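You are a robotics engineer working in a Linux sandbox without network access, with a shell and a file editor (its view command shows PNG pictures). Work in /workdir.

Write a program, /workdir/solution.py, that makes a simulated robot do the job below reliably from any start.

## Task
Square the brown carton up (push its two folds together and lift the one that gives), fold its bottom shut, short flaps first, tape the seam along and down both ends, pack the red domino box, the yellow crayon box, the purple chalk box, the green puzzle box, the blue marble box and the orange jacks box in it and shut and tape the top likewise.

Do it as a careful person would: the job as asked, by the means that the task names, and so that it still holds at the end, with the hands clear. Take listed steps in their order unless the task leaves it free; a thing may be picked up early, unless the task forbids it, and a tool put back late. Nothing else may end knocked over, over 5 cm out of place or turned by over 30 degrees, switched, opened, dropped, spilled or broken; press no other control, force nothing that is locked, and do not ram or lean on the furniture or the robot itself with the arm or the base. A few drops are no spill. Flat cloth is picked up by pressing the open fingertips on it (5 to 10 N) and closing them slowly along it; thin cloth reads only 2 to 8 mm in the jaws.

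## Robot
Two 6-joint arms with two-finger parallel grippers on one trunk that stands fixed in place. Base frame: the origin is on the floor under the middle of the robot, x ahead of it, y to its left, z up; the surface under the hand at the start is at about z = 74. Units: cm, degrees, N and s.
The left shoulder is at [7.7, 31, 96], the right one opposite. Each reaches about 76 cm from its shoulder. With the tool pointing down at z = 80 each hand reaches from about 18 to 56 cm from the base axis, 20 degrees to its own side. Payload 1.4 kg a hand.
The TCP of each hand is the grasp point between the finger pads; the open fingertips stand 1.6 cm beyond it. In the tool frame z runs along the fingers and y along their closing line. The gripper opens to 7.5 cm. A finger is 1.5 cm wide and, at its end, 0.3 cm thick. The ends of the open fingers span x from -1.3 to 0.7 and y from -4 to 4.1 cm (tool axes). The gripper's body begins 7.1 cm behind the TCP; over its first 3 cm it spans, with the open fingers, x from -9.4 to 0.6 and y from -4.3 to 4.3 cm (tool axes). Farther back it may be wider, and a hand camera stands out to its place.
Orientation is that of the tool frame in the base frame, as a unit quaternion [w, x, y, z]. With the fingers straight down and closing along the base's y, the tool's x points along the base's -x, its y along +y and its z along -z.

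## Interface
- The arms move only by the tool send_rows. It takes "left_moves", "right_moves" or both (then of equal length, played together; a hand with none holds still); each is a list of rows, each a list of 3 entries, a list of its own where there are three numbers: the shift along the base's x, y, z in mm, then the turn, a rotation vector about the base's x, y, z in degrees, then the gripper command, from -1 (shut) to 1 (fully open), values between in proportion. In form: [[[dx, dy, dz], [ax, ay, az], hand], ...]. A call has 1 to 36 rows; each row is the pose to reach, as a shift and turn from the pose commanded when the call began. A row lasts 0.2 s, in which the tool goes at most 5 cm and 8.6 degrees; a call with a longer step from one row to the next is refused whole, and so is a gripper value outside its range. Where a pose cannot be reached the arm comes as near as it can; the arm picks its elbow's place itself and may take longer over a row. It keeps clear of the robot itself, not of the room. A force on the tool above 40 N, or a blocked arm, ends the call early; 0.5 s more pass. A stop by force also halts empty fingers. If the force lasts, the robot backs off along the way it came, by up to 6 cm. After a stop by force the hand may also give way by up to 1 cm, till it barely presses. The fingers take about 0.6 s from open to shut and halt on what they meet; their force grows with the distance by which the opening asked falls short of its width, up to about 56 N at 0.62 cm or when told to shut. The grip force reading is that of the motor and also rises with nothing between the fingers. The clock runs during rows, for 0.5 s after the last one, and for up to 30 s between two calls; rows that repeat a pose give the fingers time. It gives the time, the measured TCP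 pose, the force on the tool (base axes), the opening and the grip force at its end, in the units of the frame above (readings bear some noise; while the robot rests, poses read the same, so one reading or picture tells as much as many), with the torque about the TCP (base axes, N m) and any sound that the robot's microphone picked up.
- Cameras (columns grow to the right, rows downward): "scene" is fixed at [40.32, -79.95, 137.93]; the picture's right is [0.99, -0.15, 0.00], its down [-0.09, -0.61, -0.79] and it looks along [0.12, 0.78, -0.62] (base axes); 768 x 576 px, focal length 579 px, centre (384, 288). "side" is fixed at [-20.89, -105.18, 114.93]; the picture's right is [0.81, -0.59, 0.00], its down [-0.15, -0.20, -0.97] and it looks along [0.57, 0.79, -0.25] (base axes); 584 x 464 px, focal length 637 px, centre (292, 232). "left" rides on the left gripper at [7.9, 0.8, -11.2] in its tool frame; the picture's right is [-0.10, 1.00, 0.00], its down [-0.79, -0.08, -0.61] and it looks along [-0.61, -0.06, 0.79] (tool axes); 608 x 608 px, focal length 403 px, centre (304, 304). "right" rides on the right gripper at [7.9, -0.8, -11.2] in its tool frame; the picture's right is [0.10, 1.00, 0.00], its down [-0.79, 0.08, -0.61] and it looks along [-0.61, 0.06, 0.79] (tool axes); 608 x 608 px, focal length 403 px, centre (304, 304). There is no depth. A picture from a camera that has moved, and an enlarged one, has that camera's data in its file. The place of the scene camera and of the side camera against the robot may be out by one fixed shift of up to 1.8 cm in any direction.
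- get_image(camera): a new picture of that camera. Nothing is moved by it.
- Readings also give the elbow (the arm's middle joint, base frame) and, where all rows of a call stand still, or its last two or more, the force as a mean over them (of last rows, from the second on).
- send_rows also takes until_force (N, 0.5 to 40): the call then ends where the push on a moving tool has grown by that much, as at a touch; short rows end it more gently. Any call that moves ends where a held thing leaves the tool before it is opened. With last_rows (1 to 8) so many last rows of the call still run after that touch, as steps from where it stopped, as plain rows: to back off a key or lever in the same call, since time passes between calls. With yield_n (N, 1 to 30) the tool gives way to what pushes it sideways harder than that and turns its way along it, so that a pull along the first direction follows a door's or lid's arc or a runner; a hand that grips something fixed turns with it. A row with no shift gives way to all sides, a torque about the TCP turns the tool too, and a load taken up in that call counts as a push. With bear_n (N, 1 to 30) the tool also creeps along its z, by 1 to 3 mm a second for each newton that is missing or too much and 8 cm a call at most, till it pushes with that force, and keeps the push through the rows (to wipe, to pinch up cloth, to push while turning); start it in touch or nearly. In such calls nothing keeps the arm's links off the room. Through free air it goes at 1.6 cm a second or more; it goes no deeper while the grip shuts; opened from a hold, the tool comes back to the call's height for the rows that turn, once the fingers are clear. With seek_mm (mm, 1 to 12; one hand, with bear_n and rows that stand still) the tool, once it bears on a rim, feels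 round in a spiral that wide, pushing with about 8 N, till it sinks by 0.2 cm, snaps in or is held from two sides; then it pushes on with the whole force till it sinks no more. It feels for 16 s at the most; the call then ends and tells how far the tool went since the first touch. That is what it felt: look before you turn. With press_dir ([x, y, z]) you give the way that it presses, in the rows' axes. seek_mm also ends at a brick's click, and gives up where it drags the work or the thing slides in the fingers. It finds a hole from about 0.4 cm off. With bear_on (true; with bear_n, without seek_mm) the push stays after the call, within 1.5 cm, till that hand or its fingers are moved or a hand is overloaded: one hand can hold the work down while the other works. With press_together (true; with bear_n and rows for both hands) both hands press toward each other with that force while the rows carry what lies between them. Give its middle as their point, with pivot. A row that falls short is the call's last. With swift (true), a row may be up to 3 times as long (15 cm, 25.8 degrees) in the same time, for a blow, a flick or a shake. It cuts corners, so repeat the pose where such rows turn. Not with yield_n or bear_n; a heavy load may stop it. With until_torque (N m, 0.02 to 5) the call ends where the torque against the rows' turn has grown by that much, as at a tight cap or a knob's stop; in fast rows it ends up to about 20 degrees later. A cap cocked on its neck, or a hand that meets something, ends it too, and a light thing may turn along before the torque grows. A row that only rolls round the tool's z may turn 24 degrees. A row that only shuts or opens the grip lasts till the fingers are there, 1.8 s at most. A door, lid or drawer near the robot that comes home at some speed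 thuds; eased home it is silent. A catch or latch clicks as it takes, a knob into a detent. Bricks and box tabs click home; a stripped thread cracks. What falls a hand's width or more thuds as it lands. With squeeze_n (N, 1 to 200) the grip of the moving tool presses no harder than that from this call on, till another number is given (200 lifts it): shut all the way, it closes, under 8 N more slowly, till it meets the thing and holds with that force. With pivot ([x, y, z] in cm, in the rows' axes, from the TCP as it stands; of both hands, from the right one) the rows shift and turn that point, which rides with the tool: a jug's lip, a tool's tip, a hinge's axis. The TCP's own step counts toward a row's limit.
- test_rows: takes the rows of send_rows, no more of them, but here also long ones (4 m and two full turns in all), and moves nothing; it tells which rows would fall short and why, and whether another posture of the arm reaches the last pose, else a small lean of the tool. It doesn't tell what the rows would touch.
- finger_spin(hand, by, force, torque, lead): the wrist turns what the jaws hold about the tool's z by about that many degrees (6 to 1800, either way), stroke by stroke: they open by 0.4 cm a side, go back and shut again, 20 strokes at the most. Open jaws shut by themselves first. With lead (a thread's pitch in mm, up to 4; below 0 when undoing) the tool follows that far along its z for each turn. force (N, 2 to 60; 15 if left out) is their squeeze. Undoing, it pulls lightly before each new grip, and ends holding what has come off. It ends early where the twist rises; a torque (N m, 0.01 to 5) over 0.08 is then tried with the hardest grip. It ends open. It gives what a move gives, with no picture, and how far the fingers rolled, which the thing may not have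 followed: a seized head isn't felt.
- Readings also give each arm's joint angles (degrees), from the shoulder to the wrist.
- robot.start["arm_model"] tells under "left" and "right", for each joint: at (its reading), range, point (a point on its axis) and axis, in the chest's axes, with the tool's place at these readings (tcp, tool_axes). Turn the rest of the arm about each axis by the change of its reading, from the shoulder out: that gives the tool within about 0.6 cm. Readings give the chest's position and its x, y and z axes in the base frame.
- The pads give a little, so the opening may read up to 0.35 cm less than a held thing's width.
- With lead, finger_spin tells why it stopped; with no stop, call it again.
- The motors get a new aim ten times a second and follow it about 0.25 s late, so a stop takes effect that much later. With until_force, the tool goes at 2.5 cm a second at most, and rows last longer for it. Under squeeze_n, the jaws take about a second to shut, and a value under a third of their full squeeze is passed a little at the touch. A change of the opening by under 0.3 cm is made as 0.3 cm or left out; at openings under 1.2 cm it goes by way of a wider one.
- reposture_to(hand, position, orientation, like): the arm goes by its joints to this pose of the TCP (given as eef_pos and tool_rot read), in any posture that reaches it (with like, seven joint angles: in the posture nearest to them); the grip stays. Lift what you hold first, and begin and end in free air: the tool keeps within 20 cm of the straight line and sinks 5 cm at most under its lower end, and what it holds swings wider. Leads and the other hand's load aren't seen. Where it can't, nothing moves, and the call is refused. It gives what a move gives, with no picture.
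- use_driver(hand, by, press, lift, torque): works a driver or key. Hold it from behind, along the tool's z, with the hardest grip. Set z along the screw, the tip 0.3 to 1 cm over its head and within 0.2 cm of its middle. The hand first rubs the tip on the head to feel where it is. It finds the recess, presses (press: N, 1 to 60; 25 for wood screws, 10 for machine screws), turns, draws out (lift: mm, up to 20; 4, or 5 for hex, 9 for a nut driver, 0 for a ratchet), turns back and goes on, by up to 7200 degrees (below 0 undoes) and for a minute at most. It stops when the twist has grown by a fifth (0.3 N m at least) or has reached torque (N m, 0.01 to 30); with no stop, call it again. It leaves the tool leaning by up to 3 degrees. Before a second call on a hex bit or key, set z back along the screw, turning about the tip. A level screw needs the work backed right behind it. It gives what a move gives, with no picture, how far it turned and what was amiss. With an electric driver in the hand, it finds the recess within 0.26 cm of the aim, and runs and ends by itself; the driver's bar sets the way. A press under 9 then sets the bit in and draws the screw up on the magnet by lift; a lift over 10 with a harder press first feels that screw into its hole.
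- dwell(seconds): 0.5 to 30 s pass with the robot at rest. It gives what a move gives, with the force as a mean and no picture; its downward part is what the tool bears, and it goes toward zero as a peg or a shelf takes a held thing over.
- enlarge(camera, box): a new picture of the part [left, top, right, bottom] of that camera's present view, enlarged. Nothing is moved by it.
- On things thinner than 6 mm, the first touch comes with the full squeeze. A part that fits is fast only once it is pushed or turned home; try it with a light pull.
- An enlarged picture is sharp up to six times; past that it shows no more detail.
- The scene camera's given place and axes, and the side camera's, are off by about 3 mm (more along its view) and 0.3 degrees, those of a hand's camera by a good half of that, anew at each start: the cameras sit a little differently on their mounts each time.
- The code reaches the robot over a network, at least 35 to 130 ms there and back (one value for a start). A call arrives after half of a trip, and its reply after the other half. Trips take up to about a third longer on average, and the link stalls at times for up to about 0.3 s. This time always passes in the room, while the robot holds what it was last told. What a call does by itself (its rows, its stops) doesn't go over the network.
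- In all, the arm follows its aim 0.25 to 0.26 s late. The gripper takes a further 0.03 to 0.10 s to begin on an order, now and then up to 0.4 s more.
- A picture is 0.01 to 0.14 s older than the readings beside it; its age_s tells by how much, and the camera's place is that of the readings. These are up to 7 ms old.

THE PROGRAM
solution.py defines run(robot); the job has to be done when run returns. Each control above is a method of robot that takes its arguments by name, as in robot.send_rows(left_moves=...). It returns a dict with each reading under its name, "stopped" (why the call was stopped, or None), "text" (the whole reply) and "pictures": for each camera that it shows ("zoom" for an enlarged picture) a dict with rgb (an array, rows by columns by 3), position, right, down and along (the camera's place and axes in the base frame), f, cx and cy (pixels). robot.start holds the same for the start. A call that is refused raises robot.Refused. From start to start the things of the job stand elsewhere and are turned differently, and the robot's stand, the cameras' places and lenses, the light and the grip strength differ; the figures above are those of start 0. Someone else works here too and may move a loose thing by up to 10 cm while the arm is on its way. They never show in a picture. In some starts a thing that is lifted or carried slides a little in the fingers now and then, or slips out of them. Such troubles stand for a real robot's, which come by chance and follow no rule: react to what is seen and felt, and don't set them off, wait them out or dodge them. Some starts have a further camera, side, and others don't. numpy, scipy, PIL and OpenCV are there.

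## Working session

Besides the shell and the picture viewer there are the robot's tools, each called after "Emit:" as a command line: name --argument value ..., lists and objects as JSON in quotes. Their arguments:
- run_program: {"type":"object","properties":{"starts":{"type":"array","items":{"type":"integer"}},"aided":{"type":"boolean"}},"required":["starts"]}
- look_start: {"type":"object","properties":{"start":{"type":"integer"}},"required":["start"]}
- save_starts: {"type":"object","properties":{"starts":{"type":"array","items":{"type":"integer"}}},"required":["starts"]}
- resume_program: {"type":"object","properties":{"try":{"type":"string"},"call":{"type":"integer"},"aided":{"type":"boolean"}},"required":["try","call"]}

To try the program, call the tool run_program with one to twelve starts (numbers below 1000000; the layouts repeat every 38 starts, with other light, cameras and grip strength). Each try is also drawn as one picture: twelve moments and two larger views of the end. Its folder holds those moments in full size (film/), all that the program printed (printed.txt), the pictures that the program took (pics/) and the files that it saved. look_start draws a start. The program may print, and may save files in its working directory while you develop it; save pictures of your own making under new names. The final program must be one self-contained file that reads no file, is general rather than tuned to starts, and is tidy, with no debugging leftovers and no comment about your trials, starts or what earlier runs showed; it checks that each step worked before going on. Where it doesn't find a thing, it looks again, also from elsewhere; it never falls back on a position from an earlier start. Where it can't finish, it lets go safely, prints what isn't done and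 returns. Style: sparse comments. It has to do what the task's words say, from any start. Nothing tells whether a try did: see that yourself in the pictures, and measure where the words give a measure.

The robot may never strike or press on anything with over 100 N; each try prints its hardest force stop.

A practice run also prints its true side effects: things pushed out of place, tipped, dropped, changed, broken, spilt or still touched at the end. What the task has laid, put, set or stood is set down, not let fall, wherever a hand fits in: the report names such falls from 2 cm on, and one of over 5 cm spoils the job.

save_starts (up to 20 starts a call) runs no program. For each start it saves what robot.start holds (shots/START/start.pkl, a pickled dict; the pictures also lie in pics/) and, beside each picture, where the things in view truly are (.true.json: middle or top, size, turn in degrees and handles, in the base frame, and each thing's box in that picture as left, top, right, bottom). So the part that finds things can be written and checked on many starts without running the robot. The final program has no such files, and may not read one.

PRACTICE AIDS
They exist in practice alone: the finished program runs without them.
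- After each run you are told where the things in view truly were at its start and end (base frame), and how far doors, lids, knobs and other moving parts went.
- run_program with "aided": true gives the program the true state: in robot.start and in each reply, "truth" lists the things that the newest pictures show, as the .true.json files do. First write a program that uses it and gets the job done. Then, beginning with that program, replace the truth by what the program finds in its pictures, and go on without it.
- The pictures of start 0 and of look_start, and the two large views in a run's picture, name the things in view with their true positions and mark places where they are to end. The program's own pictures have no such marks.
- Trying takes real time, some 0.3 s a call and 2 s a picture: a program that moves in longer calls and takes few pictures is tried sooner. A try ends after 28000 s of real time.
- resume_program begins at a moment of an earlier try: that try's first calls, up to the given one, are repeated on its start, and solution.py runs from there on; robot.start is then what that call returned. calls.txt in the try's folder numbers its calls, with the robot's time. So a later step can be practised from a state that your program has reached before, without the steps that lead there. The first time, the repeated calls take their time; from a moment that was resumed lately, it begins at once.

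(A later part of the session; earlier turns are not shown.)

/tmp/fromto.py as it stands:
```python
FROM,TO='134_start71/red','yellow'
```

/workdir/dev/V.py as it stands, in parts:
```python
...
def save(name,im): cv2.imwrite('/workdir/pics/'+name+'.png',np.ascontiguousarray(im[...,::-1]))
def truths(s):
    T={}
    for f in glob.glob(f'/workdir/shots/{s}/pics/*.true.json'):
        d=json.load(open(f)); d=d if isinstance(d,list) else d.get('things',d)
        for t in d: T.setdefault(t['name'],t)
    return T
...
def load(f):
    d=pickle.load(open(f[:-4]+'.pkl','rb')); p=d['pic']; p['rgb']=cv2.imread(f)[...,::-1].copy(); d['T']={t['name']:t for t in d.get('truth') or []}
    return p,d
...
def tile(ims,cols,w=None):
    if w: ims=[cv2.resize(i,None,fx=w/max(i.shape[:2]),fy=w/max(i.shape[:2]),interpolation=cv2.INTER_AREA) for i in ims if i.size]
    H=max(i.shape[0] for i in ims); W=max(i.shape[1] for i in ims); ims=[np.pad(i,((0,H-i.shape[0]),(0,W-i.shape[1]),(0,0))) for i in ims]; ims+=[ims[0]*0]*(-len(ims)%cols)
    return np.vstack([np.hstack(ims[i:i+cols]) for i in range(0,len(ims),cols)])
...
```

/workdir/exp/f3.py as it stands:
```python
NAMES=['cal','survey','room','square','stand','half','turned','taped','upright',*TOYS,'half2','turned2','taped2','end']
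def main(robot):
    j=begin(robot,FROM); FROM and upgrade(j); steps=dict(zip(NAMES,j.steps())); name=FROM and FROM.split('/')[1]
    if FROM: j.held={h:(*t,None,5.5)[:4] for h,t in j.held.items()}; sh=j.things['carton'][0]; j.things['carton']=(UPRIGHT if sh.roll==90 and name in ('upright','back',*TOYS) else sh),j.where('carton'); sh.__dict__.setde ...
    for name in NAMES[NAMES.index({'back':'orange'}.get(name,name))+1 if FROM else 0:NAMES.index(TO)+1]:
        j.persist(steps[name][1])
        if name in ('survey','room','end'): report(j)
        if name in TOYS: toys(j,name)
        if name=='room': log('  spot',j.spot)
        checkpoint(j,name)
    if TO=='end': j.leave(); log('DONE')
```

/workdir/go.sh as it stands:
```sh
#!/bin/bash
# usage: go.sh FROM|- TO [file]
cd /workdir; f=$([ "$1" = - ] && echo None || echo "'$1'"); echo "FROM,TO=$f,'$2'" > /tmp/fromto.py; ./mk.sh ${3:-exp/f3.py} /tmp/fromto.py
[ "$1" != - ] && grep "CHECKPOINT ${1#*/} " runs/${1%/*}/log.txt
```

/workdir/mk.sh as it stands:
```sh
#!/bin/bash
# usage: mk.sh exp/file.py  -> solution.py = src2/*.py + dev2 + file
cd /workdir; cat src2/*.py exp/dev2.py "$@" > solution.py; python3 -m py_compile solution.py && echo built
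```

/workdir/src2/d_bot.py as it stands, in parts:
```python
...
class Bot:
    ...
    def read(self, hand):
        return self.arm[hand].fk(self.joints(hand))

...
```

Emit:
resume_program --try "134_start71" --call 769 --aided true

```text
start 71: the program ran to its end; ended at 1390 s after 86 calls; force stops 0; side effects: none; picture: runs/135_start71/film.png
truly, at the start (base frame, cm): brown carton middle [41.8, -28.6, 74.2], turned -60.0 degrees; red domino box middle [44.7, 4.5, 75.7], turned -100.0 degrees; brown carton inside top [38.3, -30.5, 81.8], turned -60.0 degrees; yellow crayon box middle [73.3, 3.1, 75.1], turned 129.0 degrees; purple chalk box middle [62.6, -22.1, 75.3], turned -111.0 degrees; green puzzle box middle [40.2, -7.3, 75.8], turned -25.0 degrees; blue marble box middle [61.0, 13.6, 75.8], turned -173.0 degrees; orange jacks box middle [59.2, -6.2, 75.5], turned 59.0 degrees; brown carton left bottom flap middle [33.1, -29.5, 74.8], turned to 0.0 degrees (shut 90.0, open 0.0); brown carton left wall middle [40.0, -25.5, 74.8], turned to 2.0 degrees (shut 90.0, open 0.0); brown carton front bottom flap middle [34.5, -32.7, 74.2], turned to 0.0 degrees (shut 90.0, open 0.0); pink gift tray middle [50.0, 52.8, 76.5], turned -90.0 degrees; brown carton left top flap middle [47.0, -21.6, 74.8], turned to 0.0 degrees (shut 90.0, open 0.0); brown carton front top flap middle [49.0, -24.4, 74.2], turned to 0.0 degrees (shut 90.0, open 0.0); brown carton back bottom flap middle [41.9, -45.7, 75.1], turned to 0.0 degrees (shut 90.0, open 0.0); brown carton back wall middle [49.2, -41.6, 75.1], turned to 178.0 degrees (shut 90.0, open 0.0)
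truly, at the end (base frame, cm): brown carton middle [32.2, -26.4, 78.7], turned 91.0 degrees; red domino box middle [43.5, -21.8, 76.4], turned 91.0 degrees; brown carton inside top [39.9, -26.3, 74.8], turned 91.0 degrees; yellow crayon box middle [36.8, -21.6, 75.8], turned -90.0 degrees; purple chalk box middle [53.8, 9.9, 75.3], turned -90.0 degrees; green puzzle box middle [33.5, 10.7, 75.8], turned -90.0 degrees; blue marble box middle [61.0, 13.6, 75.8], turned -173.0 degrees; orange jacks box middle [45.0, 10.6, 75.5], turned 20.0 degrees; brown carton back top flap middle [47.3, -26.3, 87.1], turned to 4.8 degrees (shut 90.0, open 0.0); brown carton front top flap middle [32.3, -26.4, 87.1], turned to 0.3 degrees (shut 90.0, open 0.0); brown carton left top flap middle [40.1, -37.5, 86.7], turned to 0.0 degrees (shut 90.0, open 0.0); brown carton right top flap middle [39.8, -15.3, 86.7], turned to 1.4 degrees (shut 90.0, open 0.0); brown carton back wall middle [47.6, -26.3, 78.7], turned to 89.7 degrees (shut 90.0, open 0.0); brown carton left wall middle [40.1, -37.5, 78.7], turned to 90.3 degrees (shut 90.0, open 0.0); brown carton right wall middle [39.8, -15.2, 78.7], turned to 90.3 degrees (shut 90.0, open 0.0); brown carton back bottom flap middle [43.8, -26.4, 74.2], turned to 90.2 degrees (shut 90.0, open 0.0)
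truly, parts that move: brown carton left bottom flap turns from 90 (shut) to 0 (open) degrees: 0 at the start, 0 to 125.5 on the way, 89.9 at the end; brown carton left wall turns from 90 (shut) to 0 (open) degrees: 2 at the start, 2 to 135 on the way, 90.3 at the end; brown carton front bottom flap turns from 90 (shut) to 0 (open) degrees: 0 at the start, -1.5 to 90.3 on the way, 90.2 at the end; brown carton left top flap turns from 90 (shut) to 0 (open) degrees: 0 at the start, 0 to 0 on the way, 0 at the end; brown carton front top flap turns from 90 (shut) to 0 (open) degrees: 0 at the start, -0.5 to 0.7 on the way, 0.3 at the end; brown carton back bottom flap turns from 90 (shut) to 0 (open) degrees: 0 at the start, 0 to 90.3 on the way, 90.2 at the end; brown carton back wall turns from 90 (shut) to 0 (open) degrees: 178 at the start, 55.7 to 178 on the way, 89.7 at the end; brown carton back top flap turns from 90 (shut) to 0 (open) degrees: 0 at the start, -0.1 to 18.6 on the way, 4.8 at the end
```

```bash
cd /workdir; ls shots/31/pics; cat > /tmp/p.py <<'E'
exec(open('/workdir/dev/V.py').read())
ims=[cv2.imread(f)[...,::-1] for f in sorted(glob.glob('shots/31/pics/*.png'))]
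save('a',tile(ims,2,640))
for k,t in truths(31).items():
    if 'flap' not in k and 'wall' not in k: print(k,t.get('centre'),t.get('yaw'),t.get('size'))
st=pickle.load(open('shots/31/start.pkl','rb')); print({k:v for k,v in st.items() if 'eef' in k or 'chest' in k})
E
python3 /tmp/p.py; cat src2/f_look.py
```

```text
000_left.json
000_left.png
000_left.true.json
000_right.json
000_right.png
000_right.true.json
000_scene.json
000_scene.png
000_scene.true.json
000_side.json
000_side.png
000_side.true.json
brown carton [47.6, 16.1, 74.2] -39.0 [22.0, 9.1, 0.4]
red domino box [28.1, 31.7, 75.7] 60.0 [10.0, 4.8, 3.4]
brown carton inside None -39.0 [20.8, 13.8]
yellow crayon box [47.6, 54.9, 75.1] -134.0 [9.2, 5.2, 2.2]
purple chalk box [42.7, 37.5, 75.3] 9.0 [8.5, 4.5, 2.6]
green puzzle box [30.3, 53.7, 75.8] 17.0 [7.5, 5.5, 3.6]
blue marble box [24.3, 42.3, 75.8] 105.0 [7.0, 5.0, 3.6]
orange jacks box [38.0, 47.0, 75.5] 27.0 [6.2, 4.4, 3.0]
{'left_eef_pos': [30.75, 42.74, 100.29], 'right_eef_pos': [26.73, 1.04, 95.22], 'chest position': [-0.01, 0.02, 96.0], 'chest axes': [[1.0, 0.0, 0.0], [0.0, 1.0, 0.0], [0.0, 0.0, 1.0]]}


# ---------------------------------------------------------------- finding things

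# the colour that gives a thing away, its height and the size of its patch
MARKS = {"carton": ("card", 0.5, 20), "gun": ("tape", 4, 8), **{c: (c, 0.7 * s[2], 4) for c, s in TOYS.items()}}
BENCH = np.array([(x, y, TABLE + 2) for x in (32, 44, 56) for y in range(-50, 40, 12)], float)


class Lookout:
    """Knows where the things are."""

    def __init__(self, robot):
        self.bot = Bot(robot)
        self.things, self.held, self.table_views, self.zones = self.bot.obstacles, {}, [], []
        self.table = self.gun_home = None

    def where(self, name):
        return self.things[name][1]

    def corners(self, name):
        shape, T = self.things[name]
        return apply(T, shape.corners)

    def glance(self, hand, target, away=34.0, side=None, steep=65):
        """A view of the target from the hand's camera, or None if the arm cannot get one."""
        bot, arm, choices = self.bot, self.bot.arm[hand], []
        home = unit((arm.base - target) * (1, 1, 0) if side is None else side)
        for rise, bearing, far in product((75, 60, 45, 33), (0, 17, -17, 35, -35), (1, 1.3)):
            side = rot(Z, bearing) @ home
            T = watching(target, target + far * away * (side * cosd(rise) + Z * sind(rise)), side)
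            q, margin = arm.ik(T)
            if margin > 5 and bot.room(hand, q) > 4:
                choices.append((abs(rise - steep) + abs(bearing) / 3 + 50 * far, T))
        if not choices:
            return None
        bot.travel(hand, min(choices, key=lambda c: c[0])[1])
        return bot.view(hand)

    def patches(self, view, name):
        """Where the view shows the thing's colour, other than on what is known."""
        others = [(s, T) for n, (s, T) in self.things.items() if n in ("gun", "sign") and n != name]
        return [p for p in spots(view, *MARKS[name], 4)
                if all(s.clearance(apply(inv(T), p + 2 * Z)) >= 1 for s, T in others)
                and (name == "carton" or self.table is None or self.table.inset([p]) > (-4 if name in TOYS else -12))]

    def scan(self, view, name, shapes):
        """The best sighting of the thing among the patches of its colour, or None."""
        reach, found = 2 + MARKS[name][2] / 3, []
        view.cover(TRUNK, 0.5)
        if name in TOYS and self.things["carton"][0].wall > 8:
            view.cover(self.corners("carton"), 0.5)
        for p, shape, yaw in product(self.patches(view, name), shapes, range(0, 180 if name in TOYS else 360, 90)):
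            seen = locate([view], shape, placed(*p[:2], yaw), reach + 2 * (shape in FALLEN_GUNS), 45)
            if self.table is None and name == "carton":
                # the camera's height is not yet known well
                seen = Sighting([view], shape, seen.T, move=floated, doubt=(3, 3, 30, 0.3))
                seen.T[2, 3] = TABLE
            if seen.sure and (name != "gun" or seen.shown > 0.65):
                found.append(seen)
        return max(found, key=lambda s: s.merit, default=None)

    def sweep(self, hands, near):
        """Views of the table: the scene camera's, then the hands', nearest first."""
        self.bot.stand_back(BENCH if near is None else near + 6 * np.vstack([np.eye(3), -np.eye(3)[:2]]))
        yield self.bot.view("scene", vec(46, 8, TABLE) if near is None else near, 32)
        yield self.bot.view("scene")
        targets = [(h, vec(x, y * self.bot.arm[h].side, TABLE))
                   for h, y, x in product(hands, (15, 55, 35, -5, 72), (42, 62))]
        if near is not None:
            targets = [(hands[0], near)] + sorted(targets, key=lambda t: np.linalg.norm(t[1] - near))
        for hand, target in targets:
            self.bot.stand_back(target[None], [OTHER[hand]])
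            view = self.bot.idle([hand]) and self.glance(hand, target)
            if view:
                yield view

    def search(self, name, shapes, hands=HANDS):
        near, tried = self.where(name)[:3, 3] if name in self.things else None, []
        self.bot.shut(*(h for h in self.bot.idle() if h not in self.held))
        for view in self.sweep(hands, near):
            seen = self.scan(view, name, shapes)
            for p in self.patches(view, name)[:2] if view.camera in HANDS else []:
                if not seen and all(np.linalg.norm(p - q) > 6 for q in tried):
                    tried.append(p)
                    closer = self.glance(view.camera, p + 4 * Z, 40)
                    seen = closer and self.scan(closer, name, shapes)
            if seen:
                self.things[name] = seen.shape, seen.T
                return
        raise Failure(f"the {name} is not to be found")

    def see_carton(self, shapes=None, guess=None, reach=1.5, turn=5.0, free=(), views=()):
        """Finds the carton near the guess, in the likeliest of these shapes. The free hands may go and look."""
        bot = self.bot
        shapes, guess = shapes or [self.things["carton"][0]], self.where("carton") if guess is None else guess
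        middle = guess[:3, 3] + shapes[0].middle * Z
        bot.stand_back(apply(guess, shapes[0].corners[::3]), free)
        views = [bot.view("scene", middle, 21 + reach), *views]

        def best(reach, turn):
            return max((locate(views, shape, guess, reach, turn) for shape in shapes), key=lambda s: s.merit)

        seen = best(reach, turn)
        if not seen.sure or seen.share < 0.8 or seen.doubt > 0.15:
            idle = [h for h in bot.idle() if all(v.camera != h for v in views)]
            views += filter(None, (self.glance(h, middle, 40) if h in free else bot.view(h) for h in idle))
            seen = best(reach, turn)
        if not seen.fair or seen.merit < 0.8:
            views[0] = bot.view("scene", middle, 36)
            near, far = best(reach, turn), best(14, 60)
            if far.fair and (not seen.fair or far.merit > near.merit + 0.1):
                seen = far
        expect(seen.fair, "the carton is not to be seen as it should be")
        self.things["carton"] = seen.shape, seen.T
        return views

    def calibrate(self):
        """Takes the flat carton as a target, to learn where the hands and the cameras truly are."""
        bot = self.bot

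        def fit(view):
            view.cover(TRUNK, 0.5)
            spread = resect(view, FLAT, T, 2 if view.camera == "scene" else 6)
            view.shrink()
            return view, spread

        for _ in range(3):
            self.search("carton", [FLAT])
            bot.stand_back(self.corners("carton")[::3])
            T = self.where("carton")
            fits = [fit(bot.view("scene", T[:3, 3], 26))]
            sign = locate([bot.view("scene")], SIGN, pose(T[:3, 3] + 24 * X), 26, 45)
            if sign.sure:
                self.things["sign"] = SIGN, sign.T
            for hand in HANDS:
                for U in viewpoints(bot, hand, T[:3, 3], 8):
                    bot.make_way(hand, U)
                    bot.travel(hand, U)
                    fits.append(fit(bot.view(hand)))
                bot.stand_back(self.corners("carton")[::3], [hand])
            fits.append(fit(bot.view("scene", T[:3, 3], 26)))
            views, fits = [v for v, _ in fits], [(v, cov) for v, cov in fits if cov is not None]
            expect(len(fits) > 3, "the cameras do not show the carton where it was found")
            T, misfit = adjust(bot, fits, T)
            good = [v.camera for (v, _), m in zip(fits, misfit) if m < 6]
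            if good.count("scene") == 2 and min(good.count(h) for h in HANDS) >= 5:
                break
        else:
            raise Failure("the cameras and the arms do not agree")
        for h, arm in bot.arm.items():
            arm.goal, arm.turning = bot.read(h), bot.joints(h)
        for view in views:
            view.T = bot.lens(view)
        self.things["carton"], self.table_views = (FLAT, T), views[::2]

    def survey(self):
        bot = self.bot
        bot.stand_back(BENCH)
        whole, close = bot.view("scene"), bot.view("scene", vec(48, 14, TABLE), 30)
        if "sign" in self.things:
            self.things["sign"] = SIGN, locate([whole], SIGN, self.where("sign"), 4, 4).T
        right = [v for v in (self.glance("right", vec(x, y, TABLE), 40) for x, y in ((58, -58), (38, -62))) if v]
        left = [v for v in (self.glance("left", vec(x, 20, TABLE), 40) for x in (54, 38)) if v]
        self.table = bot.table = Tabletop(self.table_views + [whole] + right + left)
        for name, views in [("gun", right + [whole])] + [(colour, [close, *left, whole]) for colour in TOYS]:
            shape = GUN if name == "gun" else toy(name, TOYS[name])
            sightings = filter(None, (self.scan(v, name, [shape]) for v in views))
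            seen = max(sightings, key=lambda s: s.evidence, default=None)
            if seen:
                self.things[name] = shape, seen.T
            else:
                self.search(name, [shape], HANDS[::-1] if name == "gun" else HANDS)
        self.gun_home = self.where("gun")
```

View /workdir/pics/a.png

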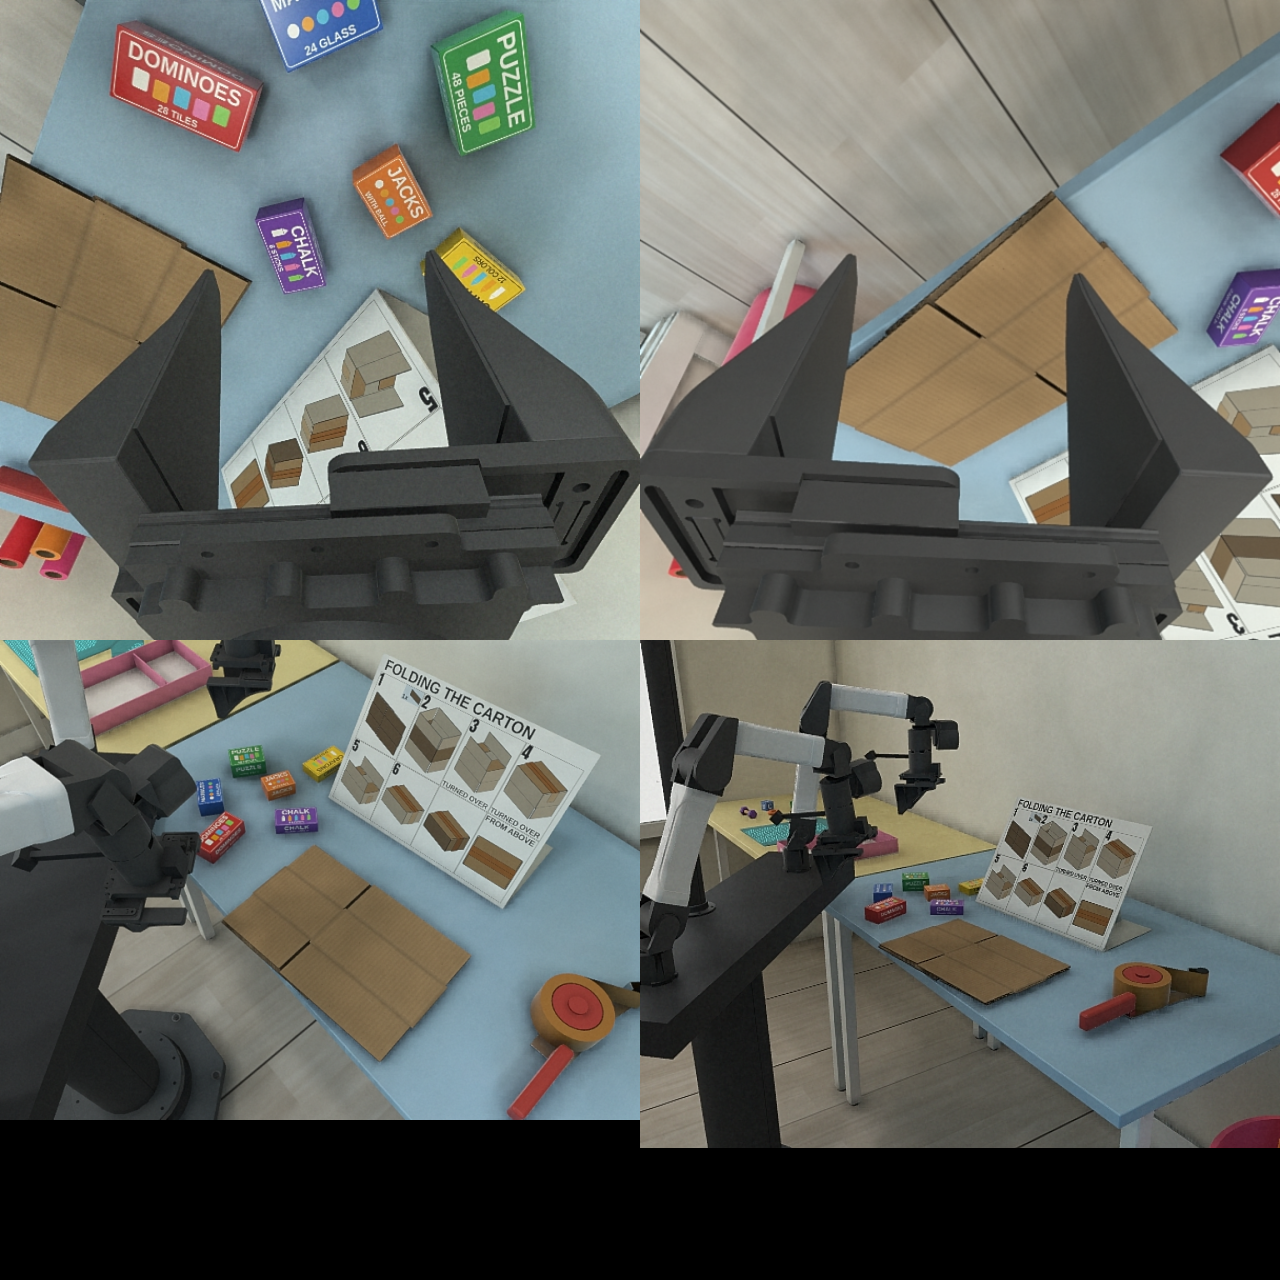

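```bash
cd /workdir; ./go.sh - end; df -h /workdir | tail -1
```

```text
built
/dev/vda        252G   70G   12G  86% /
```

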